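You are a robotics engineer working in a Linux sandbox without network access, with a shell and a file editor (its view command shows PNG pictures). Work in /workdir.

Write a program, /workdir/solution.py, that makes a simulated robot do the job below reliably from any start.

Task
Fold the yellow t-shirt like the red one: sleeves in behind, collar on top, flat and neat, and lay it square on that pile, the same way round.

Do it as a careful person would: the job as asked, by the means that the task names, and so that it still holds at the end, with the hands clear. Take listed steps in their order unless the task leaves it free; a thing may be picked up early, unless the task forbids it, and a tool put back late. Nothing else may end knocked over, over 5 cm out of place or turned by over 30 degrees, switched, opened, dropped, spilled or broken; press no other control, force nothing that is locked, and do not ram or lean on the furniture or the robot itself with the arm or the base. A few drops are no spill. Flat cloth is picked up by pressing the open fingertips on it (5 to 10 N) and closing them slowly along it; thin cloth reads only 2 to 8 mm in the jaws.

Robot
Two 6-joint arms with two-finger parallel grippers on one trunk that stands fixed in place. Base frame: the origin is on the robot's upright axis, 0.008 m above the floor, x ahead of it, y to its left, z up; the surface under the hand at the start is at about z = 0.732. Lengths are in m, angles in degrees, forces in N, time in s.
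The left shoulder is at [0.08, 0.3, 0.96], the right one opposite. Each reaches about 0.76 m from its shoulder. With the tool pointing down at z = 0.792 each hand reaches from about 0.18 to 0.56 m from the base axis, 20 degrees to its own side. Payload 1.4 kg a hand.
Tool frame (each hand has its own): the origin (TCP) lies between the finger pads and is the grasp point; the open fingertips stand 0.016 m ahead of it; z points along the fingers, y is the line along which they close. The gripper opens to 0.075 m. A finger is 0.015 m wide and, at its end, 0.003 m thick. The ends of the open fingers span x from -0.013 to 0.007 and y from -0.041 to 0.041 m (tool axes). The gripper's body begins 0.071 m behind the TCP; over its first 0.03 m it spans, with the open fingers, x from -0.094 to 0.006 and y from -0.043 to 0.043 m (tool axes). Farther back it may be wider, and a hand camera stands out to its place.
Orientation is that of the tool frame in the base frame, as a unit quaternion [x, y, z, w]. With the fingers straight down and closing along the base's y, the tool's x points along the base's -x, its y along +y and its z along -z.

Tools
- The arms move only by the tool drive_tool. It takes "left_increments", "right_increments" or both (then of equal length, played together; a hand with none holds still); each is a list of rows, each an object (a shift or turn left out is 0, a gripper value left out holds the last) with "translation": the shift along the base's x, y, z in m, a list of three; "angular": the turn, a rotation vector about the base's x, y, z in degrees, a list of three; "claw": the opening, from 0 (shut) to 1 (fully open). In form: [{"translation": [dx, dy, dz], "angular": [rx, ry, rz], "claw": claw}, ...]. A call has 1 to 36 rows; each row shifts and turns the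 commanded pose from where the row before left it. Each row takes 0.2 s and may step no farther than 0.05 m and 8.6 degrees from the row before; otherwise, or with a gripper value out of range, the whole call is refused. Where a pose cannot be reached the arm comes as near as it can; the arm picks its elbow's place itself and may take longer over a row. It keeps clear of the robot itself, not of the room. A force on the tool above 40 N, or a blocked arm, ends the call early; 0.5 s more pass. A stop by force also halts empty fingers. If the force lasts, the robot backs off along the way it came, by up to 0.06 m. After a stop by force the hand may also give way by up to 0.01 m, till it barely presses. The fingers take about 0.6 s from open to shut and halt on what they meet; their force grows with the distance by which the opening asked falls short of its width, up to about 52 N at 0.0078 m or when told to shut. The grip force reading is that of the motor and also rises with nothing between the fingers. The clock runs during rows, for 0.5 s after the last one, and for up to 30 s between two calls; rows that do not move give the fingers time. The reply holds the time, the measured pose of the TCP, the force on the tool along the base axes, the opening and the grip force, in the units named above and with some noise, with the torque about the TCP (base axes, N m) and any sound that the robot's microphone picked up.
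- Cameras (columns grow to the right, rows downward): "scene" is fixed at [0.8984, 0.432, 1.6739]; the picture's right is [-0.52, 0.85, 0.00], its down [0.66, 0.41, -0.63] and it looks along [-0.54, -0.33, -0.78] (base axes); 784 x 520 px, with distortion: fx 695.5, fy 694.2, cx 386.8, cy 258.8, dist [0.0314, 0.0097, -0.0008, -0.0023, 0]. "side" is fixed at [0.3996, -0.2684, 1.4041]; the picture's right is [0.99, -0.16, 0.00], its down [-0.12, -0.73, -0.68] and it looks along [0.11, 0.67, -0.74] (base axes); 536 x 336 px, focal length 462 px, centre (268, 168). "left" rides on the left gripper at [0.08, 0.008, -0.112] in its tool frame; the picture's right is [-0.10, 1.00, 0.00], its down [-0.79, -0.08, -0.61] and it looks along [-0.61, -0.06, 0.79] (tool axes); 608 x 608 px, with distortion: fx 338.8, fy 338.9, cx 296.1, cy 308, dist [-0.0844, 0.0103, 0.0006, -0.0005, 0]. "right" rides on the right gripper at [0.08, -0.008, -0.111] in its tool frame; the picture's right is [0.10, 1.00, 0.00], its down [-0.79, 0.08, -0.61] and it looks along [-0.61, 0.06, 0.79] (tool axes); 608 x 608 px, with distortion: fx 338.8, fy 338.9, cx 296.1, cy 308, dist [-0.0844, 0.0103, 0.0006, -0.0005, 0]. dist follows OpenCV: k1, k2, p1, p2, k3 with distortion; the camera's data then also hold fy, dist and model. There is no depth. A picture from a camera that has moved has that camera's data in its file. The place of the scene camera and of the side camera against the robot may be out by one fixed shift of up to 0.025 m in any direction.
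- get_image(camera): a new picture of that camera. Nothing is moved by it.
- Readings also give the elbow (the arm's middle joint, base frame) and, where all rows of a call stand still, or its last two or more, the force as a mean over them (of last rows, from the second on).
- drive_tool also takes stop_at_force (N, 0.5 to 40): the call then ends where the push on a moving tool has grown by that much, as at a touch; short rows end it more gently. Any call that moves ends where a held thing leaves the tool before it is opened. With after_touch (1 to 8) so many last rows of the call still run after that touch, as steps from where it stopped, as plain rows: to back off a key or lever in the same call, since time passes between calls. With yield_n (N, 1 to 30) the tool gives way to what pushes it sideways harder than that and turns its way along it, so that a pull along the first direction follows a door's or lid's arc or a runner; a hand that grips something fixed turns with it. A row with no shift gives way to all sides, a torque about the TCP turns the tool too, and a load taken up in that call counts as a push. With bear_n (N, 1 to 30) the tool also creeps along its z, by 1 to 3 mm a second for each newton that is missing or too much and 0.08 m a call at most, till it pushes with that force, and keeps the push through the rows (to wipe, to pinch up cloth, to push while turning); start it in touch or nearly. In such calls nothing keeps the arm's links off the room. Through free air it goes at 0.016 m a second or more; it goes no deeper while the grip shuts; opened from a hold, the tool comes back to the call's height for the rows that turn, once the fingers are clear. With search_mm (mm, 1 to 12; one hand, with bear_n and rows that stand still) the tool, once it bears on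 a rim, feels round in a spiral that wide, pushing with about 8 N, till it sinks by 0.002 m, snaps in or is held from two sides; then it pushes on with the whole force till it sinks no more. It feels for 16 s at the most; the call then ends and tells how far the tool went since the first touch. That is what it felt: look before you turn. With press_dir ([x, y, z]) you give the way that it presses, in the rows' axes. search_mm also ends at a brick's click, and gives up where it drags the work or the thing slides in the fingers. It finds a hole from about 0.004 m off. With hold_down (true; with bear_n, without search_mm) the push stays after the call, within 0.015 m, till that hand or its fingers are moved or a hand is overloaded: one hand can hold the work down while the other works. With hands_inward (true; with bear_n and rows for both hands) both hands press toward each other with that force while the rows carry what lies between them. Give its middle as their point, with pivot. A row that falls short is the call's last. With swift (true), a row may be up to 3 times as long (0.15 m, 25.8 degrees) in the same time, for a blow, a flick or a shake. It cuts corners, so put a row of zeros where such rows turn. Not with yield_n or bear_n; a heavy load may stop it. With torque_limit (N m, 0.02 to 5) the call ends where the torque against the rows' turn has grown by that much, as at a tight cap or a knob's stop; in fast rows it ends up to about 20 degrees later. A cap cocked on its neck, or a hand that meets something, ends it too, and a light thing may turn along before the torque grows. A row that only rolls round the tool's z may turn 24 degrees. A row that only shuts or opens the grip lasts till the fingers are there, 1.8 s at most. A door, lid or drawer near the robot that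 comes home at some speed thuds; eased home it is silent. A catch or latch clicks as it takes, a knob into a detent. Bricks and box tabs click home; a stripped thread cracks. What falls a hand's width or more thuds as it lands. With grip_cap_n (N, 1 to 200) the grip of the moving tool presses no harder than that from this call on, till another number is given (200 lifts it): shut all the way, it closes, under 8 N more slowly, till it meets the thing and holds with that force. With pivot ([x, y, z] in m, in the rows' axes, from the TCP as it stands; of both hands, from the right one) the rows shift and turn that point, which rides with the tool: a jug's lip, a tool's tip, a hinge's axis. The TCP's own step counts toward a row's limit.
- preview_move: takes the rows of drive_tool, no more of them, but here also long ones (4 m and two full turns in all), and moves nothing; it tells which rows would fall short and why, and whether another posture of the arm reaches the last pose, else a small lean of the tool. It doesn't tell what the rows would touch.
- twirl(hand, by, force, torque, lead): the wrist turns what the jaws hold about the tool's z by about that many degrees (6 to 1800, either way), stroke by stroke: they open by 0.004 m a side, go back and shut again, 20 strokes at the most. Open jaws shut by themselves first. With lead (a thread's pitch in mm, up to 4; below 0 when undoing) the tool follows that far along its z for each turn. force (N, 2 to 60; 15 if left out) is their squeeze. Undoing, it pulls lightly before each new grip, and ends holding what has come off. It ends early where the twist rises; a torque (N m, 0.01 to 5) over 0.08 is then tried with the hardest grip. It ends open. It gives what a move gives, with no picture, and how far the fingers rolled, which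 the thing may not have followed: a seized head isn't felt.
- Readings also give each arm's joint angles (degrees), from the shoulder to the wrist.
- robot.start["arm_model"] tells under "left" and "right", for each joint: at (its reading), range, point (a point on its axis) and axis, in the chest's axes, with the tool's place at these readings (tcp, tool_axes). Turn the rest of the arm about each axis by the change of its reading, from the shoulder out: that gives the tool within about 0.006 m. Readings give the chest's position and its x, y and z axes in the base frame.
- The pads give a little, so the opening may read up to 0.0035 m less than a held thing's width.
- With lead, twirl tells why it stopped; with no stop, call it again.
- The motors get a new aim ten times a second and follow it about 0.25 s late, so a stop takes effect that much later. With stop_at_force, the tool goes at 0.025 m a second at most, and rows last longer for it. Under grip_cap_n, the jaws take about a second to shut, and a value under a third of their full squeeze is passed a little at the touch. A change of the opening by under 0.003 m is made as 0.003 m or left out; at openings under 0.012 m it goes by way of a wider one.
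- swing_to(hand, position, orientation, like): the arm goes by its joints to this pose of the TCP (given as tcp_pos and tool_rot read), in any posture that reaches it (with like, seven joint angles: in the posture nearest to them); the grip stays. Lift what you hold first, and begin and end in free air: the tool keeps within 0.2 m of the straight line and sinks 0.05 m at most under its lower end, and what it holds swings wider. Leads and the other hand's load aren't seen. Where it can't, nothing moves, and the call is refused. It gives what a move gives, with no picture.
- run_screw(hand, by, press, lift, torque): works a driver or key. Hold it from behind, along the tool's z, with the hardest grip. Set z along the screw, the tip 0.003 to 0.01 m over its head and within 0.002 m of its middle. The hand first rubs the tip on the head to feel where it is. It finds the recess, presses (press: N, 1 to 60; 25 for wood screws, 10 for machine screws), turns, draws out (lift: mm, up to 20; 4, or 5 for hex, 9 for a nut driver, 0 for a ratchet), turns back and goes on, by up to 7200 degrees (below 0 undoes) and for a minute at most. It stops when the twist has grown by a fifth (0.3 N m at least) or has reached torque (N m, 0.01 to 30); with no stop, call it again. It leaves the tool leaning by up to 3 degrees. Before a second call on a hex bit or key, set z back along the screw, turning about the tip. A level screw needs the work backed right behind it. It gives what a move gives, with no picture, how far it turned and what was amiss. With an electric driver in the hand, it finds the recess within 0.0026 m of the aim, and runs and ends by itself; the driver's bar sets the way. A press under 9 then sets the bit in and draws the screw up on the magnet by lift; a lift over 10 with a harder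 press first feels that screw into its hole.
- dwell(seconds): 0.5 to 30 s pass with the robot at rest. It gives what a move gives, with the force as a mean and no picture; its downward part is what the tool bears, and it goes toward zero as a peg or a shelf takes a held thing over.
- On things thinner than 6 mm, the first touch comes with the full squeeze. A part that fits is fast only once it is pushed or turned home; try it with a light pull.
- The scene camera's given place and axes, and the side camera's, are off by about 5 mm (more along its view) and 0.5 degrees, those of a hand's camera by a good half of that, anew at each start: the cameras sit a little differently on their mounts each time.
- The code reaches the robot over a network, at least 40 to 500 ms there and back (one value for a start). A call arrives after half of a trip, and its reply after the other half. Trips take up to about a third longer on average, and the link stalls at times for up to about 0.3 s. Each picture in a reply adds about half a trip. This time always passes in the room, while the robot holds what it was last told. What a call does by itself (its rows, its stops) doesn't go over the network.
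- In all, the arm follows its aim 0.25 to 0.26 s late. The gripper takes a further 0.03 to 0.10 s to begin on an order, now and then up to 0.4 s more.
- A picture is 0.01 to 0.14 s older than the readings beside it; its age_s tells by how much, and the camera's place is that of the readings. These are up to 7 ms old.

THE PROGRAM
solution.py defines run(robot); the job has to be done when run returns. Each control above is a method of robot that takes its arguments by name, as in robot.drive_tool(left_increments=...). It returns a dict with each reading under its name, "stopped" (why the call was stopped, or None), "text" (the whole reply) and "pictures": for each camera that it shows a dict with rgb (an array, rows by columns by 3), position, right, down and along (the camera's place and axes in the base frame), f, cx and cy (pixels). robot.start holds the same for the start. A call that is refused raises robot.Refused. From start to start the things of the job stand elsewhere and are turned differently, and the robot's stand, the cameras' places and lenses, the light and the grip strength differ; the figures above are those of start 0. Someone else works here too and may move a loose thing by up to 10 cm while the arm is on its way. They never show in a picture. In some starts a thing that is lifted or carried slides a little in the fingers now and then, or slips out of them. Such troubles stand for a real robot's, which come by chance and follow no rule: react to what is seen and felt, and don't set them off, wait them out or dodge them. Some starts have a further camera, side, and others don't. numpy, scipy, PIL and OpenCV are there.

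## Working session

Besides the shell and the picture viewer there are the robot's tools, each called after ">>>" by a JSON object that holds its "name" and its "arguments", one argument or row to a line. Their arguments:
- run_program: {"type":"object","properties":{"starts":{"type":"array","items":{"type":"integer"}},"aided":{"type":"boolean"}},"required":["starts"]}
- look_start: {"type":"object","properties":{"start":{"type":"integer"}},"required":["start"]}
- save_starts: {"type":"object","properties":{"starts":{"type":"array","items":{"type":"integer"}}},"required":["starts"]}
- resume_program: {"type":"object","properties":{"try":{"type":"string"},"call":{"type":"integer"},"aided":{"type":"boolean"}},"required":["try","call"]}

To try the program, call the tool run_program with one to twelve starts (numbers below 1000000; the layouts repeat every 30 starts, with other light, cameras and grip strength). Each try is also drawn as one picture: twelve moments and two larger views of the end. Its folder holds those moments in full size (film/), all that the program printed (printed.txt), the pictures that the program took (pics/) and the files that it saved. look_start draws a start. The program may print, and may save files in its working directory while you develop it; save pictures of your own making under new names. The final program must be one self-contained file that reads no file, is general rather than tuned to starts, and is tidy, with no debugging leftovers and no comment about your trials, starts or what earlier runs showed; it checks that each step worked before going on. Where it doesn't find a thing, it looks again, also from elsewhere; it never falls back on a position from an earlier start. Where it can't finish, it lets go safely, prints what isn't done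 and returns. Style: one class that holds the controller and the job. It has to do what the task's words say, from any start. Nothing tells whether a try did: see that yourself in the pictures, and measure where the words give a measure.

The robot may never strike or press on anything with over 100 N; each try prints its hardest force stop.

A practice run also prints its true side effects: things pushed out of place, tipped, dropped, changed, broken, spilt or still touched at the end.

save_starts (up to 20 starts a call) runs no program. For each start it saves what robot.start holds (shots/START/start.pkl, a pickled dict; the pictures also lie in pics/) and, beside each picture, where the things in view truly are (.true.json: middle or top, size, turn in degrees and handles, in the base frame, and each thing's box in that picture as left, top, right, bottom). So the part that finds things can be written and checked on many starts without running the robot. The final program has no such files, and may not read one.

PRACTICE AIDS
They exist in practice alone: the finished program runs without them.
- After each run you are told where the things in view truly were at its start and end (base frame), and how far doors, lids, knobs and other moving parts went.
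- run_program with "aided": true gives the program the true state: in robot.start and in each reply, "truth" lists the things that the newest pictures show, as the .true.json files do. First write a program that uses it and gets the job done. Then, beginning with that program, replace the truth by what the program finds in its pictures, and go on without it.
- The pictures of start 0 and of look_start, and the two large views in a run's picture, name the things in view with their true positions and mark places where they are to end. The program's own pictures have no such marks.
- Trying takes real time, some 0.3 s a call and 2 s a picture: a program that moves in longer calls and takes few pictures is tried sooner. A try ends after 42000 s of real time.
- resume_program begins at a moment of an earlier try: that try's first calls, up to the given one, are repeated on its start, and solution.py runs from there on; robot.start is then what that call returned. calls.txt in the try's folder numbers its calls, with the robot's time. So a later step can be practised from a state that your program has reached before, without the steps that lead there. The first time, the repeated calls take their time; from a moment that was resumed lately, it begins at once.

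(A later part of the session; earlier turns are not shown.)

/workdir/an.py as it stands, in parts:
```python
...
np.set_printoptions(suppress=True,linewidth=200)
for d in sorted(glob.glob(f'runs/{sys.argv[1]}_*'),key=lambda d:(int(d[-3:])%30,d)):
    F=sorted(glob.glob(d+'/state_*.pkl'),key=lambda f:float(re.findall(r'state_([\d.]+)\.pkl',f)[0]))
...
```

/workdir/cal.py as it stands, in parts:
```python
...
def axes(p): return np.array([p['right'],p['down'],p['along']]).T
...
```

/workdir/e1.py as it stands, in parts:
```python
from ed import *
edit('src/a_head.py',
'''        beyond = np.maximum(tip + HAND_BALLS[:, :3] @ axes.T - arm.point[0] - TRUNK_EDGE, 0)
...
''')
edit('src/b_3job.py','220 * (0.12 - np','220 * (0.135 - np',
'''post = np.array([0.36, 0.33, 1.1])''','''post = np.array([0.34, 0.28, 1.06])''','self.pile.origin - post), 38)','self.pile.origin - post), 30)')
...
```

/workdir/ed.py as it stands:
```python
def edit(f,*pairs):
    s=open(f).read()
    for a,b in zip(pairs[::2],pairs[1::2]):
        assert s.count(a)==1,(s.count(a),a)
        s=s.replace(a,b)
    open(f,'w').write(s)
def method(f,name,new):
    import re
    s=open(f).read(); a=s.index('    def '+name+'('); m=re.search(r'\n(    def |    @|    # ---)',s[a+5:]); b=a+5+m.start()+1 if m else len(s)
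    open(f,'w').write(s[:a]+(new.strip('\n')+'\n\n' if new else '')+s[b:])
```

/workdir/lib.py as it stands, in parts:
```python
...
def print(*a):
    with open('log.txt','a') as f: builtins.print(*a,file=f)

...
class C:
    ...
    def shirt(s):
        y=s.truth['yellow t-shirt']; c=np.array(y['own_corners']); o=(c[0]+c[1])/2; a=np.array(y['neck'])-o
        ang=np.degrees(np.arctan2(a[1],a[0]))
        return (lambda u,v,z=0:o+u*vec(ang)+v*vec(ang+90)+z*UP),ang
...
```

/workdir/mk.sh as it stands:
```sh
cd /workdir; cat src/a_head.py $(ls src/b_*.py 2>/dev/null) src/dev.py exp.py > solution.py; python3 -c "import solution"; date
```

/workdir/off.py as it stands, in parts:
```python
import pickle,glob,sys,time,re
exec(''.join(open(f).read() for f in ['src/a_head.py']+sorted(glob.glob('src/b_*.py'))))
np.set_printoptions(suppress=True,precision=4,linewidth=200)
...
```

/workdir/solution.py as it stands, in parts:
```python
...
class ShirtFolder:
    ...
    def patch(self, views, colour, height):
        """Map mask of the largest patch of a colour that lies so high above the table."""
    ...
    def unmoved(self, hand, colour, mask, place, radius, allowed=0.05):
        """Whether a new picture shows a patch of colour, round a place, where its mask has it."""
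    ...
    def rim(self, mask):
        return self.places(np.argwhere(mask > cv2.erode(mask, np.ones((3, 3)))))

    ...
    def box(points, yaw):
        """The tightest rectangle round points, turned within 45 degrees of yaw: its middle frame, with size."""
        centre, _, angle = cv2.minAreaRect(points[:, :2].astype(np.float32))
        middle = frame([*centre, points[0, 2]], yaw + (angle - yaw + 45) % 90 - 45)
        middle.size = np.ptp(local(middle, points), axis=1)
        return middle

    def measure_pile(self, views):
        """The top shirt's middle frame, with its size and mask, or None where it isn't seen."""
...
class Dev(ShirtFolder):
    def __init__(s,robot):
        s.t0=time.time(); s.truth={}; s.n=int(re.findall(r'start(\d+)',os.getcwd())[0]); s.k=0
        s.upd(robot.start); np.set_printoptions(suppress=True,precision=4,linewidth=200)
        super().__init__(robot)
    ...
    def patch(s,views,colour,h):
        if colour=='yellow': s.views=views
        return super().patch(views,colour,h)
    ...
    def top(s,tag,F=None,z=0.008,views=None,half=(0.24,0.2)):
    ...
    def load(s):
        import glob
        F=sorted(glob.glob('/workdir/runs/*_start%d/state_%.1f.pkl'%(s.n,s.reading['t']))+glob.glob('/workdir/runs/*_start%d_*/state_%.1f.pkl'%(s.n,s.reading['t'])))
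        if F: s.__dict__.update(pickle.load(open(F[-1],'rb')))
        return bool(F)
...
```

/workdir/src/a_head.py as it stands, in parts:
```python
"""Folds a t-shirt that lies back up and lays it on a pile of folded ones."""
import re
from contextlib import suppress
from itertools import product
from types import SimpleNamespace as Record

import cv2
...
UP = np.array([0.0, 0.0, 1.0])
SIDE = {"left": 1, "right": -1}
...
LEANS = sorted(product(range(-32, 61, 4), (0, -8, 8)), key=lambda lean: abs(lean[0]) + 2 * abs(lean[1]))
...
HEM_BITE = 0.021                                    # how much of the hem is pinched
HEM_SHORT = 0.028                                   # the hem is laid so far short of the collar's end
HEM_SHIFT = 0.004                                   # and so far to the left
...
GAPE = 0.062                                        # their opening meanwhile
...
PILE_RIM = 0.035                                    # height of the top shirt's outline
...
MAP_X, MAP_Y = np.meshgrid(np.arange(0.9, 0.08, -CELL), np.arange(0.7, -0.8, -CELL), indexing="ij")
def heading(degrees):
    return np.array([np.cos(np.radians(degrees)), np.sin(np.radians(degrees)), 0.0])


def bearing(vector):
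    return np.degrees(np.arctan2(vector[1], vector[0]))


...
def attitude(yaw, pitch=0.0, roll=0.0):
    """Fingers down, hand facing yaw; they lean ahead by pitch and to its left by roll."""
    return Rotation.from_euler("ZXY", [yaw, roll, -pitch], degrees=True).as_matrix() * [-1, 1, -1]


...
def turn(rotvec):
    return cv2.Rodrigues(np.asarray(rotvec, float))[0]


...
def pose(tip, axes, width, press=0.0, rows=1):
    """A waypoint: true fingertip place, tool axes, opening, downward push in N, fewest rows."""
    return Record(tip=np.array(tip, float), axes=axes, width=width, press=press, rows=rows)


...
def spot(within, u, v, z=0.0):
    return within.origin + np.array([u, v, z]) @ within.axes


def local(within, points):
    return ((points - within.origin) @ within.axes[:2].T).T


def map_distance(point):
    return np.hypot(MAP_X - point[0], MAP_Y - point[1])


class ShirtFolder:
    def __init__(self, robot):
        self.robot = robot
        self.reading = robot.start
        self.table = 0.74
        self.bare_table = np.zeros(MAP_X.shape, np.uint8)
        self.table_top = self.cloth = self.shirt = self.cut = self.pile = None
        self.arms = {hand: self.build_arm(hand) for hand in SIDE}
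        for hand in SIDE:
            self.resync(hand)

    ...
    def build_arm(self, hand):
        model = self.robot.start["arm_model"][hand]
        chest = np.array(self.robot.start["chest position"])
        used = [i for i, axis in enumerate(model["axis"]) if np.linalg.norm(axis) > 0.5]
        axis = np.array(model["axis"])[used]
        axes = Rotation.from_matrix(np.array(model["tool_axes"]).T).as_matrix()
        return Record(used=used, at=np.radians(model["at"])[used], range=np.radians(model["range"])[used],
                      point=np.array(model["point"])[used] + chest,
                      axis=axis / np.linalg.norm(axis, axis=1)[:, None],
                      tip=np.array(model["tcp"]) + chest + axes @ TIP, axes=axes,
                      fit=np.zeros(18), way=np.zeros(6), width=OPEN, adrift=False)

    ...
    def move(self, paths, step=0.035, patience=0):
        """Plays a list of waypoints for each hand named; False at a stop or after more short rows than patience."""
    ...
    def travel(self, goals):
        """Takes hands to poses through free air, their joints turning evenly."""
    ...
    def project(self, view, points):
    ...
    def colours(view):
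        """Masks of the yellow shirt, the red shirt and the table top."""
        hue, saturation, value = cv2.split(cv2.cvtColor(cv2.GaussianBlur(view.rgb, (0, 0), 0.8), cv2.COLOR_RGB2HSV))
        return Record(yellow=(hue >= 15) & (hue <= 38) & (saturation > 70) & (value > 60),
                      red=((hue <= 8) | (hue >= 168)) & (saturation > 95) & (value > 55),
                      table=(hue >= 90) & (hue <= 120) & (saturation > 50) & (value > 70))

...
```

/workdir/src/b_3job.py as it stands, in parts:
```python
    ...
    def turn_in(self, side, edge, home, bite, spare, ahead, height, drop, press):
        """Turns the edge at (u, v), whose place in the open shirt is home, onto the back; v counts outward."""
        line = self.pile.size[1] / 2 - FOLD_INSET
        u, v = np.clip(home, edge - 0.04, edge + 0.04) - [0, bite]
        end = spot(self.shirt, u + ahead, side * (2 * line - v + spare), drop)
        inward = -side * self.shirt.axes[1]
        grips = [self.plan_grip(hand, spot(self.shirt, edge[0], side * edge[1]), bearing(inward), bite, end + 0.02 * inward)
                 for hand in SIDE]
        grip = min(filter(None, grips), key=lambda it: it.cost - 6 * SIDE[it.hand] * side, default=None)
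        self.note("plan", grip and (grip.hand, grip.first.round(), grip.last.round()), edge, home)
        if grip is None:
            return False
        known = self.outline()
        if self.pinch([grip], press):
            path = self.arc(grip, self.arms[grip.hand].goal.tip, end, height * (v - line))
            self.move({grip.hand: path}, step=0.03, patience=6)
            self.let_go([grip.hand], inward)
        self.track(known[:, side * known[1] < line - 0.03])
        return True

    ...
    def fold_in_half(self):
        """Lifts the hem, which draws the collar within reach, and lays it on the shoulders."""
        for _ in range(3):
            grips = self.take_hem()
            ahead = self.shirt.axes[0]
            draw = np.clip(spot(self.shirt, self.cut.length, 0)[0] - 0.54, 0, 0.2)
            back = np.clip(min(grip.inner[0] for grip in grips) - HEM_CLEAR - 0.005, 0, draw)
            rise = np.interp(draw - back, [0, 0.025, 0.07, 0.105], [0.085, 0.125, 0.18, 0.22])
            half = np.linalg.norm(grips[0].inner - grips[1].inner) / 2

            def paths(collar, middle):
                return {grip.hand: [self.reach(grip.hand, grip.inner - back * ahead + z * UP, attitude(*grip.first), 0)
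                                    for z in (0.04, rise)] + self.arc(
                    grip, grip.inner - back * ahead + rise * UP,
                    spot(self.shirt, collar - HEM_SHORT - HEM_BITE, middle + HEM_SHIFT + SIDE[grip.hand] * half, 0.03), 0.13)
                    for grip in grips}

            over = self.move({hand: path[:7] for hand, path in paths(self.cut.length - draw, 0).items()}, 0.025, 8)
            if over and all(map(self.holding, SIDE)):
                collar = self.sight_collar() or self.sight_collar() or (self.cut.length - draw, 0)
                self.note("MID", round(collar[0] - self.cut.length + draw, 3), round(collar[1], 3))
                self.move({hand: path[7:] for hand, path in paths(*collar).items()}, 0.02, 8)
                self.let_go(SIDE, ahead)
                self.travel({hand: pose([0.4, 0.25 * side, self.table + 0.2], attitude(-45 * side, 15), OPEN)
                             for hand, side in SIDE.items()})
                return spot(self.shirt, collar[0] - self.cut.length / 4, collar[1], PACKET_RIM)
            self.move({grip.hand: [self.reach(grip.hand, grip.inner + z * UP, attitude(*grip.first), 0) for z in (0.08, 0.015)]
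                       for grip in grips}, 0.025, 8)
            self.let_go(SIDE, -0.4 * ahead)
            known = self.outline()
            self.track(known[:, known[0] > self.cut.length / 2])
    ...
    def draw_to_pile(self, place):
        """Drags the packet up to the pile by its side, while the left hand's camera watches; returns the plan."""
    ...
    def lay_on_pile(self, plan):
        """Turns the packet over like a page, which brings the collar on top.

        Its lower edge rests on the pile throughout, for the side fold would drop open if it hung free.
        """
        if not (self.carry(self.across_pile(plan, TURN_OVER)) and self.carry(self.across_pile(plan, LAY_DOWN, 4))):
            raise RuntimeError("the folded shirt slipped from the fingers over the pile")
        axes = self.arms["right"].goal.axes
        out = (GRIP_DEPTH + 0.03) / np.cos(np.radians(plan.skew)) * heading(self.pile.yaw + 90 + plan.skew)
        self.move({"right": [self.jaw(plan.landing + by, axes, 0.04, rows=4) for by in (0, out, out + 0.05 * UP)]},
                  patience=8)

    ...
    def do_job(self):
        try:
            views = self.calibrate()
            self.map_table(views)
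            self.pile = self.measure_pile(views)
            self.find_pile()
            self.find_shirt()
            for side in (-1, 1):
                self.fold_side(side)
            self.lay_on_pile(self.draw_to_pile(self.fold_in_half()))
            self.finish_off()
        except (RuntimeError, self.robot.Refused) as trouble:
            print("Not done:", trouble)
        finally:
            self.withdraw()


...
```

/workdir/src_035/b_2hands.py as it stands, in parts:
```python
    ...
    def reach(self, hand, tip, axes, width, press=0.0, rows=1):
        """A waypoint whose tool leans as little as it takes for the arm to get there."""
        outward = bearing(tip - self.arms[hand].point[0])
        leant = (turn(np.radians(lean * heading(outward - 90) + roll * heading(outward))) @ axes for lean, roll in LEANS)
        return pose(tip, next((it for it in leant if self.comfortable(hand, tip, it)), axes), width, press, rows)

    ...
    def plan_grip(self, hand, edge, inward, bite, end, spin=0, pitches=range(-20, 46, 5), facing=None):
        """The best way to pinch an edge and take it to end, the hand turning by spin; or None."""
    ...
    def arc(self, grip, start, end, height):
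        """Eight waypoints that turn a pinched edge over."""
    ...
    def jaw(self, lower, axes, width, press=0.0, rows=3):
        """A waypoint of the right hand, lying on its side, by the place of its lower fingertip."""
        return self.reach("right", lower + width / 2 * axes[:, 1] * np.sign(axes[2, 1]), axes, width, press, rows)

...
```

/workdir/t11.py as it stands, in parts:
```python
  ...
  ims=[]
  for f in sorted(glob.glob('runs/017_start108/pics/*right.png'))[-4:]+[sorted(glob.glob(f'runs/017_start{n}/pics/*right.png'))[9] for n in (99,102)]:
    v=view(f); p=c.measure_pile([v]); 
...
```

View /workdir/pics/m.png

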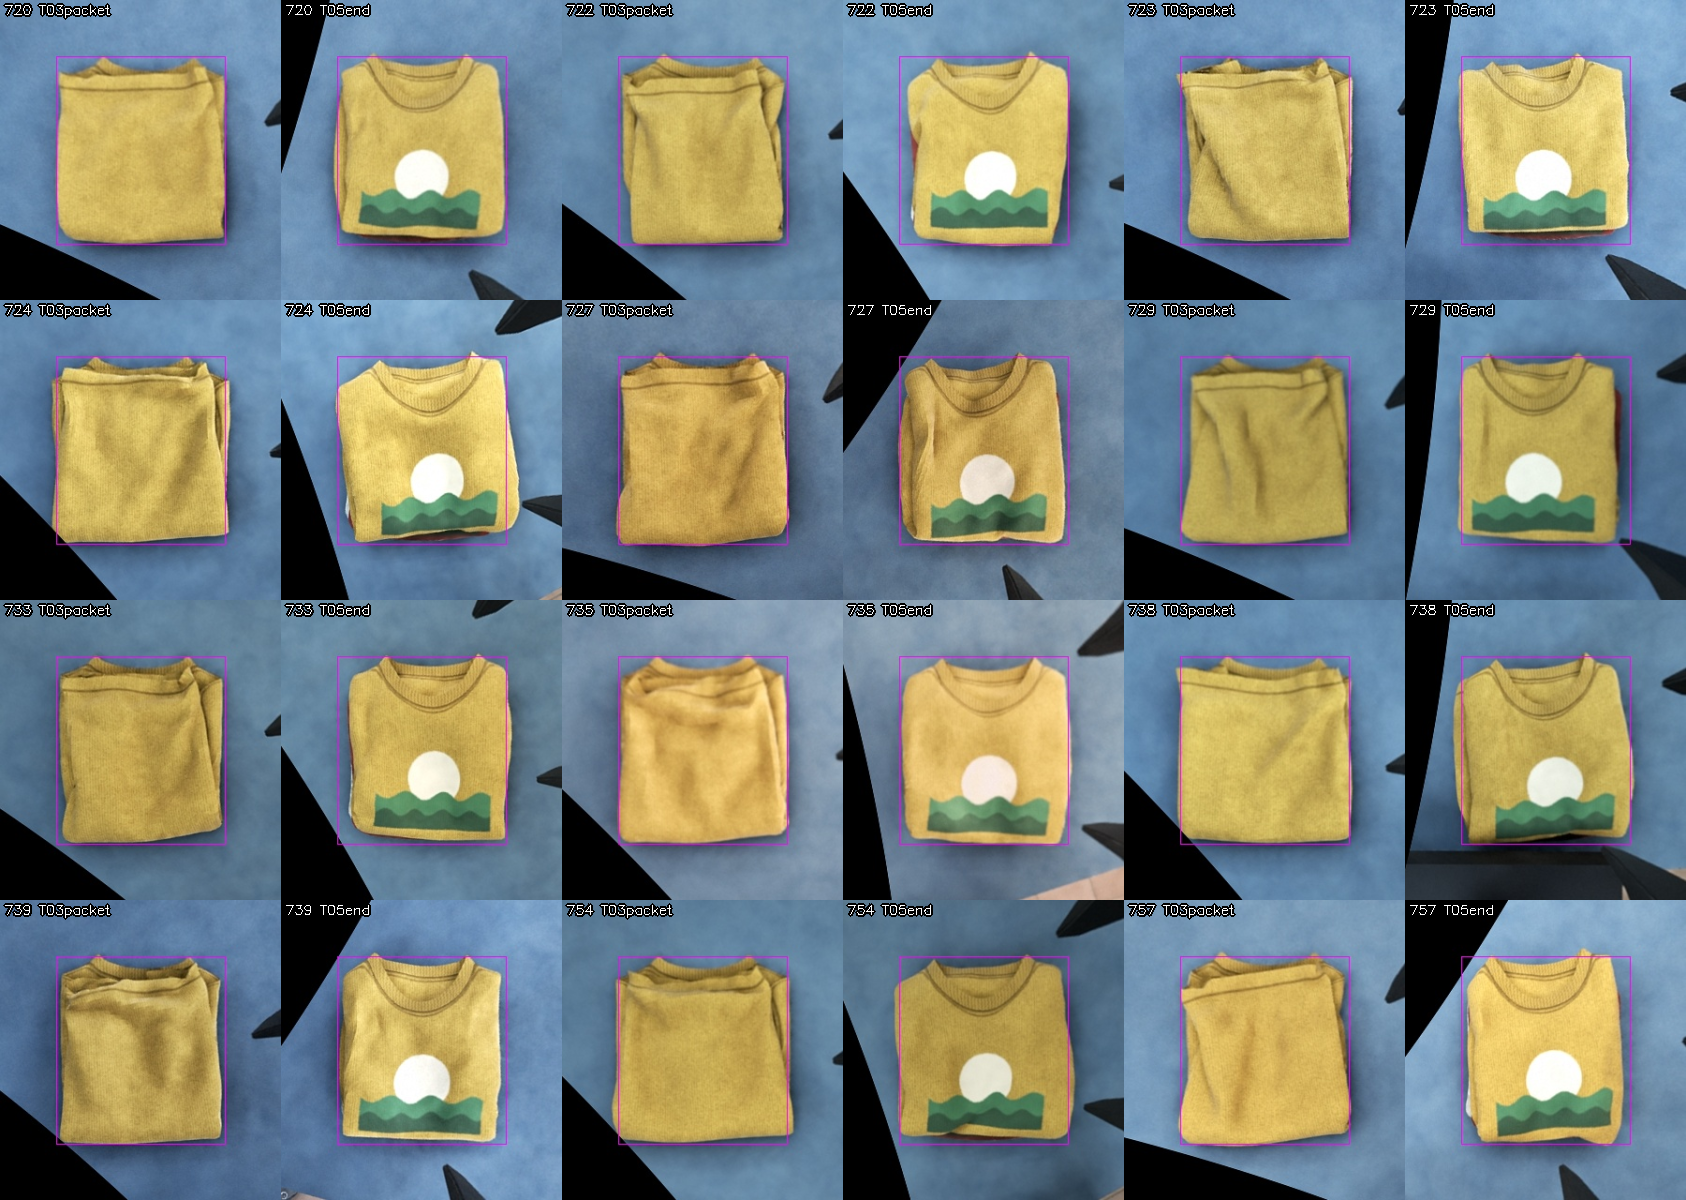

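```bash
cd /workdir && cp -r src src_038 && cat > final.py <<'E'
import glob,re,ast
s=''.join(open(f).read() for f in ['src/a_head.py']+sorted(glob.glob('src/b_*.py')))
s=re.sub(r'(?m)^\s*self\.(note|seen|top)\(.*\n','',s)
s=re.sub(r'([^\n])\n(    # -----)',r'\1\n\n\2',s).rstrip()+'\n'
open('solution.py','w').write(s)
t=ast.parse(s)
loads={n.id for n in ast.walk(t) if isinstance(n,ast.Name) and isinstance(n.ctx,ast.Load)}
attrs={n.attr for n in ast.walk(t) if isinstance(n,ast.Attribute) and isinstance(n.ctx,ast.Load)}
for n in t.body:
    names=[a.asname or a.name for a in n.names] if isinstance(n,(ast.Import,ast.ImportFrom)) else [x.id for x in ast.walk(n) if isinstance(x,ast.Name) and isinstance(x.ctx,ast.Store)] if isinstance(n,ast.Assign) else [getattr(n,'name','run')]
    for x in names:
        if x not in loads and x!='run': print('unused global',x)
for f in ast.walk(t):
    if isinstance(f,ast.FunctionDef):
        if f.name not in loads|attrs|{'run','__init__'}: print('unused function',f.name)
        st={x.id for x in ast.walk(f) if isinstance(x,ast.Name) and isinstance(x.ctx,ast.Store)}|{a.arg for a in f.args.args}
        ld={x.id for x in ast.walk(f) if isinstance(x,ast.Name) and isinstance(x.ctx,ast.Load)}
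        if st-ld-{'_'}: print('unused local',f.name,st-ld-{'_'})
    if isinstance(f,ast.Call) and getattr(f.func,'id','')=='Record':
        for k in f.keywords:
            if k.arg not in attrs: print('unused field',k.arg)
defs={f.name for f in ast.walk(t) if isinstance(f,ast.FunctionDef)}|{n.attr for n in ast.walk(t) if isinstance(n,ast.Attribute) and isinstance(n.ctx,ast.Store)}
print('undefined',{n.attr for n in ast.walk(t) if isinstance(n,ast.Attribute) and getattr(n.value,'id','')=='self'}-defs)
for i,l in enumerate(s.split('\n'),1):
    if len(l)>120 or l!=l.rstrip(): print(i,len(l),l)
print(s.count('\n'),'lines')
E
python3 final.py
cat > ev.py <<'E'
# measures the end of tries from the program's own pictures
import sys,glob,re,json,cv2,numpy as np
from solution import *
ims=[]
for d in sorted(glob.glob(f'runs/{sys.argv[1]}_*'),key=lambda d:int(re.findall(r'start(\d+)',d)[0])):
    c=ShirtFolder.__new__(ShirtFolder); c.table=0.74; c.table_top=np.ones(MAP_X.shape,np.uint8)
    c.camera_pose=lambda v:(v.place,v.axes)
    def view(f):
        j=json.load(open(f[:-3]+'json')); return Record(shot=j,rgb=cv2.imread(f)[...,::-1].copy(),place=np.array(j['position']),axes=Rotation.from_matrix(np.array([j['right'],j['down'],j['along']]).T).as_matrix())
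    V=[view(f) for f in sorted(glob.glob(d+'/pics/*right.png'))[-7:]]
    end=V[-1]; red=max(V,key=lambda v:c.colours(v).red.sum()*(np.linalg.norm(v.place-end.place)<0.12))
    for _ in range(3):
        mid=end.place+0.37*(turn(np.radians(-23.5)*end.axes[:,0])@end.axes[:,2]); c.table_top=(map_distance(mid)<0.2).astype(np.uint8)
        P=c.measure_pile([red]); c.table+=(red.place[2]-c.table-PILE_RIM)*(1-0.357/P.size.sum())
    P=c.measure_pile([red]); m=c.patch([end],'yellow',0.056); k=c.box(c.rim(m),P.yaw); u,v=local(P,c.rim(m)); mm=lambda a:(1000*np.array(a)).round().astype(int)
    e=np.array([-u.min()-.0995,u.max()-.0995,-v.min()-.09,v.max()-.09]); n=re.findall(r'start(\d+)',d)[0]
    print(n,'off',mm(local(P,k.origin)),'yaw %.0f'%(k.yaw-P.yaw),'size',mm(k.size),'edges',mm(e),'worst size/edge',mm([np.abs(k.size-[.199,.18]).max(),np.abs(e).max()]),open(d+'/printed.txt').read().strip())
    U,W=np.meshgrid(np.arange(.15,-.15,-.0008),np.arange(.14,-.14,-.0008),indexing='ij');Q=P.origin+U[...,None]*P.axes[0]+W[...,None]*P.axes[1];Q[...,2]=c.table+.056
    o=cv2.remap(end.rgb,*[a.astype('f') for a in c.project(end,Q)],cv2.INTER_CUBIC); cv2.rectangle(o,(62,63),(288,312),(255,0,255),1); cv2.putText(o,n,(4,18),0,0.6,(255,255,255),2); ims.append(o[...,::-1])
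ims+=[0*ims[0]]*(-len(ims)%4)
cv2.imwrite('pics/m.png',np.vstack([np.hstack(ims[i:i+4]) for i in range(0,len(ims),4)]))
E
python3 ev.py 038
```

```text
unused field yellow
undefined set()
659 121         leant = (turn(np.radians(lean * heading(outward - 90) + roll * heading(outward))) @ axes for lean, roll in LEANS)
756 121                     self.move({hand: [self.reach(hand, low, at.axes, width, rows=3) for width in (0, 0.04)]}, patience=8)
771 124         grips = [self.plan_grip(hand, spot(self.shirt, edge[0], side * edge[1]), bearing(inward), bite, end + 0.02 * inward)
795 122                     side, corner + [up, 0], (up, self.cut.half), bite=0.025 + 0.004 * hem_tries, spare=0.01, ahead=-0.006,
819 122             self.move({hand: [pose(start + low + 0.01 * UP, axes, 0.06, rows=3), pose(start + low, axes, 0.06, 4, rows=3),
876 125                     spot(self.shirt, collar - HEM_SHORT - HEM_BITE, middle + HEM_SHIFT + SIDE[grip.hand] * half, 0.03), 0.13)
887 127             self.move({grip.hand: [self.reach(grip.hand, grip.inner + z * UP, attitude(*grip.first), 0) for z in (0.08, 0.015)]
937 125             if not (self.travel({"right": above}) and self.unmoved("right", "yellow", self.cloth, beside + 0.01 * UP, 0.12)):
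941 124                 self.jaw(under, square, GAPE, 1, rows=6), self.jaw(hold - 0.01 * aslant + 0.002 * UP, skewed, GAPE, rows=1),
1033 linesTraceback (most recent call last):
  File "/workdir/ev.py", line 14, in <module>
    P=c.measure_pile([red]); c.table+=(red.place[2]-c.table-PILE_RIM)*(1-0.357/P.size.sum())
                                                                               ^^^^^^
AttributeError: 'NoneType' object has no attribute 'size'
```

```bash
cd /workdir && python3 - <<'E'
from ed import *
edit('ev.py',"mid=end.place+0.37*(turn(np.radians(-23.5)*end.axes[:,0])@end.axes[:,2]);","mid=end.place+0.37*(turn(np.radians(23.5)*end.axes[:,0])@end.axes[:,2]);")
E
python3 ev.py 038
```

```text
720 off [3 2] yaw -0 size [195 183] edges [-5  1 -1  4] worst size/edge [4 5] 
722 off [ 0 -5] yaw 0 size [201 172] edges [  1   1   1 -10] worst size/edge [ 8 10] 
723 off [4 2] yaw 5 size [186 174] edges [-13   1  -3   2] worst size/edge [13 13] 
724 off [ 4 -6] yaw 4 size [189 187] edges [-3  2 14  1] worst size/edge [10 14] 
727 off [-1  7] yaw 2 size [200 172] edges [ -1   1 -10   3] worst size/edge [ 8 10] 
729 off [2 6] yaw 1 size [200 171] edges [ -2   3 -10   2] worst size/edge [ 9 10] 
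733 off [-1 -8] yaw 2 size [198 173] edges [ -2   0   4 -10] worst size/edge [ 7 10] 
735 off [-2 -3] yaw 1 size [196 179] edges [ 0 -3  2 -3] worst size/edge [3 3] 
738 off [4 6] yaw 3 size [195 192] edges [-3  4  1 11] worst size/edge [12 11] 
739 off [3 2] yaw -1 size [195 172] edges [-4  3 -7 -2] worst size/edge [8 7] 
754 off [ 3 -2] yaw 1 size [193 191] edges [-7  1  8  4] worst size/edge [11  8] 
757 off [2 5] yaw 1 size [209 163] edges [  2   8 -13  -4] worst size/edge [17 13] 
```

```bash
cd /workdir && python3 - <<'E'
from ed import *
edit('src/b_2hands.py',
'''        leant = (turn(np.radians(lean * heading(outward - 90) + roll * heading(outward))) @ axes for lean, roll in LEANS)
''','''        leant = (turn(np.radians(lean * heading(outward - 90) + roll * heading(outward))) @ axes
                 for lean, roll in LEANS)
''',
'''                    self.move({hand: [self.reach(hand, low, at.axes, width, rows=3) for width in (0, 0.04)]}, patience=8)
''','''                    path = [self.reach(hand, low, at.axes, width, rows=3) for width in (0, 0.04)]
                    self.move({hand: path}, patience=8)
''')
edit('src/b_3job.py',
'''        inward = -side * self.shirt.axes[1]
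        grips = [self.plan_grip(hand, spot(self.shirt, edge[0], side * edge[1]), bearing(inward), bite, end + 0.02 * inward)
                 for hand in SIDE]
''','''        start, inward = spot(self.shirt, edge[0], side * edge[1]), -side * self.shirt.axes[1]
        grips = [self.plan_grip(hand, start, bearing(inward), bite, end + 0.02 * inward) for hand in SIDE]
''',
'''                    side, corner + [up, 0], (up, self.cut.half), bite=0.025 + 0.004 * hem_tries, spare=0.01, ahead=-0.006,
                    height=0.9, drop=0.012, press=2.5 + 0.5 * hem_tries) for up in (0.022, 0.035, 0.05, 0.07, 0.1))
''','''                    side, corner + [up, 0], (up, self.cut.half), bite=0.025 + 0.004 * hem_tries, spare=0.01,
                    ahead=-0.006, height=0.9, drop=0.012, press=2.5 + 0.5 * hem_tries)
                    for up in (0.022, 0.035, 0.05, 0.07, 0.1))
''',
'''            self.move({hand: [pose(start + low + 0.01 * UP, axes, 0.06, rows=3), pose(start + low, axes, 0.06, 4, rows=3),
                              pose(end + low, axes, 0.06, 4, rows=10)]})
''','''            self.move({hand: [pose(start + low + 0.01 * UP, axes, 0.06, rows=3),
                              pose(start + low, axes, 0.06, 4, rows=3), pose(end + low, axes, 0.06, 4, rows=10)]})
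''',
'''            def paths(collar, middle):
                return {grip.hand: [self.reach(grip.hand, grip.inner - back * ahead + z * UP, attitude(*grip.first), 0)
                                    for z in (0.04, rise)] + self.arc(
                    grip, grip.inner - back * ahead + rise * UP,
                    spot(self.shirt, collar - HEM_SHORT - HEM_BITE, middle + HEM_SHIFT + SIDE[grip.hand] * half, 0.03), 0.13)
                    for grip in grips}

            over = self.move({hand: path[:7] for hand, path in paths(self.cut.length - draw, 0).items()}, 0.025, 8)
''','''            def path(grip, collar_u, collar_v):
                start = grip.inner - back * ahead
                end = spot(self.shirt, collar_u - HEM_SHORT - HEM_BITE, collar_v + HEM_SHIFT + SIDE[grip.hand] * half)
                lift = [self.reach(grip.hand, start + z * UP, attitude(*grip.first), 0) for z in (0.04, rise)]
                return lift + self.arc(grip, start + rise * UP, end + 0.03 * UP, 0.13)

            over = self.move({grip.hand: path(grip, self.cut.length - draw, 0)[:7] for grip in grips}, 0.025, 8)
''',
'''                self.move({hand: path[7:] for hand, path in paths(*collar).items()}, 0.02, 8)
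''','''                self.move({grip.hand: path(grip, *collar)[7:] for grip in grips}, 0.02, 8)
''',
'''            self.move({grip.hand: [self.reach(grip.hand, grip.inner + z * UP, attitude(*grip.first), 0) for z in (0.08, 0.015)]
                       for grip in grips}, 0.025, 8)
''','''            self.move({grip.hand: [self.reach(grip.hand, grip.inner + z * UP, attitude(*grip.first), 0)
                                   for z in (0.08, 0.015)] for grip in grips}, 0.025, 8)
''',
'''            if not (self.travel({"right": above}) and self.unmoved("right", "yellow", self.cloth, beside + 0.01 * UP, 0.12)):
''','''            if not (self.travel({"right": above})
                    and self.unmoved("right", "yellow", self.cloth, beside + 0.01 * UP, 0.12)):
''',
'''                self.jaw(under, square, GAPE, 1, rows=6), self.jaw(hold - 0.01 * aslant + 0.002 * UP, skewed, GAPE, rows=1),
''','''                self.jaw(under, square, GAPE, 1, rows=6),
                self.jaw(hold - 0.01 * aslant + 0.002 * UP, skewed, GAPE, rows=1),
''',
'''        except (RuntimeError, self.robot.Refused) as trouble:
            print("Not done:", trouble)
''','''        except (RuntimeError, ValueError, self.robot.Refused) as trouble:
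            print(f"Not done: the shirt doesn't lie neatly folded on the pile ({trouble}).")
''',
'''            self.lay_on_pile(self.draw_to_pile(self.fold_in_half()))
''','''            place = self.fold_in_half()
            plan = self.draw_to_pile(place)
            self.lay_on_pile(plan)
''',
'''and lays it on the shoulders."""''','''and lays it on the shoulders; returns the place."""''',
'''Its lower edge rests on the pile throughout, for''','''Its lower edge keeps to the pile throughout, for''')
edit('src/a_head.py',
'''"""Folds a t-shirt that lies back up and lays it on a pile of folded ones."""
''','''"""Folds a t-shirt that lies back up and lays it on a pile of folded ones.

Both sides are turned in, which leaves a strip. Its hem is laid on the shoulders, which leaves a packet. That is
turned over onto the pile, collar on top. Lengths are in m, forces in N and angles in degrees, but for the joints'.
"""
''')
E
python3 final.py; sed -n 1,60p solution.py; sed -n '/def fold_side/,/def draw_away/p;/def fold_in_half/,$p' solution.py
```

```text
unused field yellow
undefined set()
1042 lines
"""Folds a t-shirt that lies back up and lays it on a pile of folded ones.

Both sides are turned in, which leaves a strip. Its hem is laid on the shoulders, which leaves a packet. That is
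turned over onto the pile, collar on top. Lengths are in m, forces in N and angles in degrees, but for the joints'.
"""
import re
from contextlib import suppress
from itertools import product
from types import SimpleNamespace as Record

import cv2
import numpy as np
from scipy.ndimage import map_coordinates
from scipy.optimize import minimize
from scipy.spatial.transform import Rotation

UP = np.array([0.0, 0.0, 1.0])
SIDE = {"left": 1, "right": -1}
OTHER = {"left": "right", "right": "left"}

OPEN = 0.075                                        # widest opening of the jaws
TIP = np.array([-0.003, 0.0, 0.016])                # between the fingertips, tool frame
CAMERA = np.array([0.083, 0.0, -0.127])             # from the fingertips, tool axes
STIFFNESS = np.array([80.0, 80, 80, 10, 10, 10])    # of the joints, N m / rad
STICTION = np.radians([0.13, 0.38, 0.38, 0.2, 0.25, 0.25])
TRUNK_EDGE = np.array([0.095, 0.0, -0.065])         # its upper front edge, from an arm's first joint
HAND_BALLS = np.array([[0.085, 0, -0.135, 0.032], [-0.045, 0.02, -0.105, 0.04], [-0.045, -0.02, -0.105, 0.04],
                       [0, 0, -0.147, 0.06], [0, 0, -0.04, 0.032]])     # from the fingertips, with radius
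LEANS = sorted(product(range(-32, 61, 4), (0, -8, 8)), key=lambda lean: abs(lean[0]) + 2 * abs(lean[1]))
# What is fitted for each arm: joint zeros, sags, shift of the arm, shift and turn of its camera.
FIT_SPREAD = [0.01] * 3 + [0.05, 0.03, 0.035] + [0.002] * 3 + [0.03] * 3 + [0.003, 0.003, 0.006] + [0.005] * 3

FOLD_INSET = 0.0065                                 # of a side's fold line, from the pile's half width
HEM_CLEAR = 0.236                                   # least x at which both hands can take the hem
HEM_BITE = 0.021                                    # how much of the hem is pinched
HEM_SHORT = 0.028                                   # the hem is laid so far short of the collar's end
HEM_SHIFT = 0.004                                   # and so far to the left
GRIP_AHEAD = 0.026                                  # of the packet's middle, where its weight balances
GRIP_DEPTH = 0.048                                  # how far the fingers go in over the packet's side
GAPE = 0.062                                        # their opening meanwhile
LANDING = np.array([0.002, 0.008, 0.069])           # of the fingertips, from their place on a packet on the table
SHIRT_WEIGHT = 1.3
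# The packet's way across the pile. Each waypoint: the share of the way from the landing place to the pile's right
# edge; the height in lengths of what hangs from the fingers; the hand's lean (see flipped); the share of its twist.
APPROACH = ((-0.64, 0.34, 0.4, 0),)
TURN_OVER = ((0, 0.56, 0.3, 0), (0.7, 0.77, 0.2, 0.5), (1.03, 0.94, 0.05, 1), (0.92, 0.82, -0.25, 0.85),
             (0.67, 0.56, -0.45, 0.5))
LAY_DOWN = ((0.4, 0.3, -0.73, 0.17), (0.2, 0.1, -0.93, 0), (0, 0, -1, 0))

PACKET_RIM = 0.015                                  # height of the folded shirt's outline
PILE_RIM = 0.035                                    # height of the top shirt's outline
PILE_TOP = 0.041
PILE_FRINGE = np.array([0.012, 0.006])              # what its outline loses to shade and at the collar's points
CELL = 0.002                                        # of the top-down map
MAP_X, MAP_Y = np.meshgrid(np.arange(0.9, 0.08, -CELL), np.arange(0.7, -0.8, -CELL), indexing="ij")


def heading(degrees):
    return np.array([np.cos(np.radians(degrees)), np.sin(np.radians(degrees)), 0.0])

    def fold_side(self, side):
        """Turns one side in, first by the hem's corner and then by the cuff, till nothing of it stands out."""
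        hem_tries = cuff_tries = 0
        while True:
            u, v = points = self.outline() * [[1], [side]]
            out = u[v > self.pile.size[1] / 2 + 0.032]
            if not len(out):
                return
            if out.min() < 0.05 or out.max() < self.cut.length / 2:
                corner = points[:, np.argmax(v - (u if out.min() < 0.05 else 0))]
                reached = hem_tries < 4 and any(self.turn_in(
                    side, corner + [up, 0], (up, self.cut.half), bite=0.025 + 0.004 * hem_tries, spare=0.01,
                    ahead=-0.006, height=0.9, drop=0.012, press=2.5 + 0.5 * hem_tries)
                    for up in (0.022, 0.035, 0.05, 0.07, 0.1))
                hem_tries += 1
            else:
                corner = points[:, np.argmax(v + 0.3 * u)]
                reached = cuff_tries < 4 and any(self.turn_in(
                    side, corner + along, self.cut.cuff[1] + along, bite=0.022 + 0.004 * cuff_tries, spare=0.022,
                    ahead=-0.008, height=0.7, drop=0.02, press=2.5 + 0.5 * cuff_tries)
                    for along in np.outer((0, 0.4, 0.8), self.cut.cuff[0] - self.cut.cuff[1]))
                cuff_tries += 1
            if not reached:
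                raise RuntimeError("a side of the shirt can't be turned in")

    # -------------------------------------------------------------- folding in half

    def draw_away(self, far):
    def fold_in_half(self):
        """Lifts the hem, which draws the collar within reach, and lays it on the shoulders; returns the place."""
        for _ in range(3):
            grips = self.take_hem()
            ahead = self.shirt.axes[0]
            draw = np.clip(spot(self.shirt, self.cut.length, 0)[0] - 0.54, 0, 0.2)
            back = np.clip(min(grip.inner[0] for grip in grips) - HEM_CLEAR - 0.005, 0, draw)
            rise = np.interp(draw - back, [0, 0.025, 0.07, 0.105], [0.085, 0.125, 0.18, 0.22])
            half = np.linalg.norm(grips[0].inner - grips[1].inner) / 2

            def path(grip, collar_u, collar_v):
                start = grip.inner - back * ahead
                end = spot(self.shirt, collar_u - HEM_SHORT - HEM_BITE, collar_v + HEM_SHIFT + SIDE[grip.hand] * half)
                lift = [self.reach(grip.hand, start + z * UP, attitude(*grip.first), 0) for z in (0.04, rise)]
                return lift + self.arc(grip, start + rise * UP, end + 0.03 * UP, 0.13)

            over = self.move({grip.hand: path(grip, self.cut.length - draw, 0)[:7] for grip in grips}, 0.025, 8)
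            if over and all(map(self.holding, SIDE)):
                collar = self.sight_collar() or self.sight_collar() or (self.cut.length - draw, 0)
                self.move({grip.hand: path(grip, *collar)[7:] for grip in grips}, 0.02, 8)
                self.let_go(SIDE, ahead)
                self.travel({hand: pose([0.4, 0.25 * side, self.table + 0.2], attitude(-45 * side, 15), OPEN)
                             for hand, side in SIDE.items()})
                return spot(self.shirt, collar[0] - self.cut.length / 4, collar[1], PACKET_RIM)
            self.move({grip.hand: [self.reach(grip.hand, grip.inner + z * UP, attitude(*grip.first), 0)
                                   for z in (0.08, 0.015)] for grip in grips}, 0.025, 8)
            self.let_go(SIDE, -0.4 * ahead)
            known = self.outline()
            self.track(known[:, known[0] > self.cut.length / 2])
            self.draw_away(max(0, self.outline()[0].min()) + 0.02)
        raise RuntimeError("the hem keeps slipping from the fingers")

    # ----------------------------------------------------------------- onto the pile

    def least_dip(self, tip, yaw, skew, lean, dips):
        """The flattest of dips at which the right hand can slide to tip and back out; infinite if none."""
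        out = 0.06 * heading(yaw - lean * (90 + skew)) + 0.02 * UP
        return next((dip for dip in dips if all(self.comfortable("right", at, flipped(yaw, skew, dip, lean))
                                                for at in (tip, tip + out))), np.inf)

    def plan_scoop(self, packet):
        """Where the right hand takes the packet's side, and at which skew, so that it can also lay it down."""
        u, v = local(packet, self.rim(self.cloth))
        sides = v[np.abs(u - GRIP_AHEAD) < 0.04]
        out = -sides.min() - GRIP_DEPTH
        hold = spot(packet, GRIP_AHEAD, -out, 0.01)
        # The packet falls back a little as it is swung round to the left.
        landing = spot(self.pile, *LANDING + [GRIP_AHEAD + 0.00013 * wrap(self.pile.yaw - packet.yaw), out, 0])
        plans = [Record(skew=skew, out=out, hang=sides.max() + out, landing=landing,
                        dip=self.least_dip(hold, packet.yaw, skew, 1, range(28, 60, 4)),
                        last_dip=self.least_dip(landing, self.pile.yaw, skew, -1, range(20, 80, 4)))
                 for skew in range(-15, 66, 5)]
        plan = min(plans, key=lambda it: 0.35 * abs(it.skew - 20) + it.dip + 0.6 * it.last_dip)
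        if plan.dip + plan.last_dip == np.inf:
            raise RuntimeError("the folded shirt or the pile is out of reach")
        return plan

    def scoop(self, place):
        """Slides a finger under the packet's right side and shuts on all its layers; returns it and the plan."""
        glide = 0.0025
        for attempt in range(5):
            self.find_pile()
            packet = self.measure_packet(place, self.shirt.yaw)
            if np.abs(packet.size - self.pile.size).max() > 0.08:
                raise RuntimeError("the shirt hasn't folded to the size of the pile")
            place = spot(packet, 0, 0, PACKET_RIM)
            plan = self.plan_scoop(packet)
            # Pushed along the table at a skew, the fingertip jams: it goes in square and swivels under the cloth.
            inward, aslant = packet.axes[1], heading(packet.yaw + 90 - plan.skew)
            square, skewed = (flipped(packet.yaw, skew, plan.dip, 1) for skew in (0, plan.skew))
            hold = spot(packet, GRIP_AHEAD, -plan.out, glide)
            under = hold - 0.03 * aslant + 0.02 * inward
            beside = under - (GRIP_DEPTH + 0.016 + (under - hold) @ inward) * inward
            above = self.jaw(beside + 0.07 * UP, square, GAPE)
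            if not (self.travel({"right": above})
                    and self.unmoved("right", "yellow", self.cloth, beside + 0.01 * UP, 0.12)):
                continue
            shut = self.move({"right": [
                self.jaw(beside + 0.01 * UP, square, GAPE), self.jaw(beside, square, GAPE, 1),
                self.jaw(under, square, GAPE, 1, rows=6),
                self.jaw(hold - 0.01 * aslant + 0.002 * UP, skewed, GAPE, rows=1),
                self.jaw(hold + 0.005 * UP, skewed, 0, rows=5), self.jaw(hold + 0.012 * UP, skewed, 0)]}, patience=2)
            if not shut or not self.holding("right", 0.005 - 0.0005 * attempt):
                glide += -0.001 if shut else 0.004
            elif attempt > 1 or self.unmoved("left", "red", self.pile.mask, spot(self.pile, 0, 0, 0.03), 0.16, 0.13):
                return packet, plan
            self.move({"right": [self.jaw(at + 0.005 * UP, axes, GAPE) for at, axes in
                                 [(hold, skewed), (under, square)] * shut + [(beside, square)]] + [above]}, patience=6)
        raise RuntimeError("the folded shirt can't be picked up whole")

    def across_pile(self, plan, waypoints, rows=2):
        """Poses of the right hand for waypoints of the packet's way across the pile."""
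        pile, path = self.pile, []
        for far, high, lean, share in waypoints:
            # The folded end lags behind. A twist about the hem brings it level, while the hem stays on the pile.
            twist = share * (32 - 0.35 * plan.skew)
            right = far * (plan.out + pile.size[1] / 2) + 0.06 * np.sin(np.radians(twist))
            axes = flipped(pile.yaw + twist, plan.skew, plan.last_dip, lean)
            goal = self.reach("right", plan.landing + high * plan.hang * UP - right * pile.axes[1], axes, 0,
                              -high * SHIRT_WEIGHT, rows)
            swung_ahead = -goal.axes @ axes.T @ UP @ pile.axes[0]
            goal.tip -= high * (0.014 + 0.08 * swung_ahead) * pile.axes[0]
            path.append(goal)
        return path

    def carry(self, path):
        """Takes the packet through waypoints; True if it is still held."""
        done = self.move({"right": path}, step=0.047, patience=8)
        held = self.holding("right", 0.002)
        if held and not done:
            raise RuntimeError("the arm was stopped on its way to the pile")
        return held

    def draw_to_pile(self, place):
        """Drags the packet up to the pile by its side, while the left hand's camera watches; returns the plan."""
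        post = np.array([0.34, 0.28, 1.06])
        for _ in range(3):
            self.travel({"left": self.reach("left", post, attitude(bearing(self.pile.origin - post), 30), OPEN)})
            packet, plan = self.scoop(place)
            lift = [self.reach("right", spot(packet, GRIP_AHEAD, left - plan.out, z),
                               flipped(packet.yaw, plan.skew, plan.dip, lean), 0)
                    for left, z, lean in ((0.005, 0.05, 0.75), (0, 0.095, 0.5))]
            if self.carry(lift + self.across_pile(plan, APPROACH)):
                return plan
            self.survey()
            place = self.rim(self.cloth).mean(0) + PACKET_RIM * UP
        raise RuntimeError("the folded shirt keeps slipping from the fingers")

    def lay_on_pile(self, plan):
        """Turns the packet over like a page, which brings the collar on top.

        Its lower edge keeps to the pile throughout, for the side fold would drop open if it hung free.
        """
        if not (self.carry(self.across_pile(plan, TURN_OVER)) and self.carry(self.across_pile(plan, LAY_DOWN, 4))):
            raise RuntimeError("the folded shirt slipped from the fingers over the pile")
        axes = self.arms["right"].goal.axes
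        out = (GRIP_DEPTH + 0.03) / np.cos(np.radians(plan.skew)) * heading(self.pile.yaw + 90 + plan.skew)
        self.move({"right": [self.jaw(plan.landing + by, axes, 0.04, rows=4) for by in (0, out, out + 0.05 * UP)]},
                  patience=8)

    def finish_off(self):
        """Pats the shirt flat and makes sure that it lies square on the pile."""
        top = spot(self.pile, 0, 0, PILE_TOP + PACKET_RIM)
        self.pat(self.measure_packet(top, self.pile.yaw))
        packet = self.measure_packet(top, self.pile.yaw)
        points, size = local(self.pile, self.rim(self.cloth)), self.pile.size + PILE_FRINGE
        edges = np.array([points.max(1), -points.min(1)]) - size / 2
        if np.abs(packet.size - size).max() > 0.025:
            raise RuntimeError("the shirt on the pile hasn't the size of the others")
        if np.abs(edges).max() > 0.025 or abs(packet.yaw - self.pile.yaw) > 10:
            raise RuntimeError("the shirt doesn't lie square on the pile")

    # --------------------------------------------------------------------- the job

    def do_job(self):
        try:
            views = self.calibrate()
            self.map_table(views)
            self.pile = self.measure_pile(views)
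            self.find_pile()
            self.find_shirt()
            for side in (-1, 1):
                self.fold_side(side)
            place = self.fold_in_half()
            plan = self.draw_to_pile(place)
            self.lay_on_pile(plan)
            self.finish_off()
        except (RuntimeError, ValueError, self.robot.Refused) as trouble:
            print(f"Not done: the shirt doesn't lie neatly folded on the pile ({trouble}).")
        finally:
            self.withdraw()


def run(robot):
    ShirtFolder(robot).do_job()
```

```bash
cd /workdir && python3 - <<'E'
from ed import *
edit('src/a_head.py',"Lengths are in m, forces in N and angles in degrees, but for the joints'.","Lengths are in m, forces in N, angles in degrees (joints: radians).")
E
python3 final.py && python3 -c "import solution" && grep -nE "note|seen\(|pickle|open\(|imwrite|truth|print" solution.py; cp solution.py final_039.py
```

```text
unused field yellow
undefined set()
1042 lines
582:        # The print lies away from the collar, and the shoulders leave the corners beside it empty.
1036:            print(f"Not done: the shirt doesn't lie neatly folded on the pile ({trouble}).")
```

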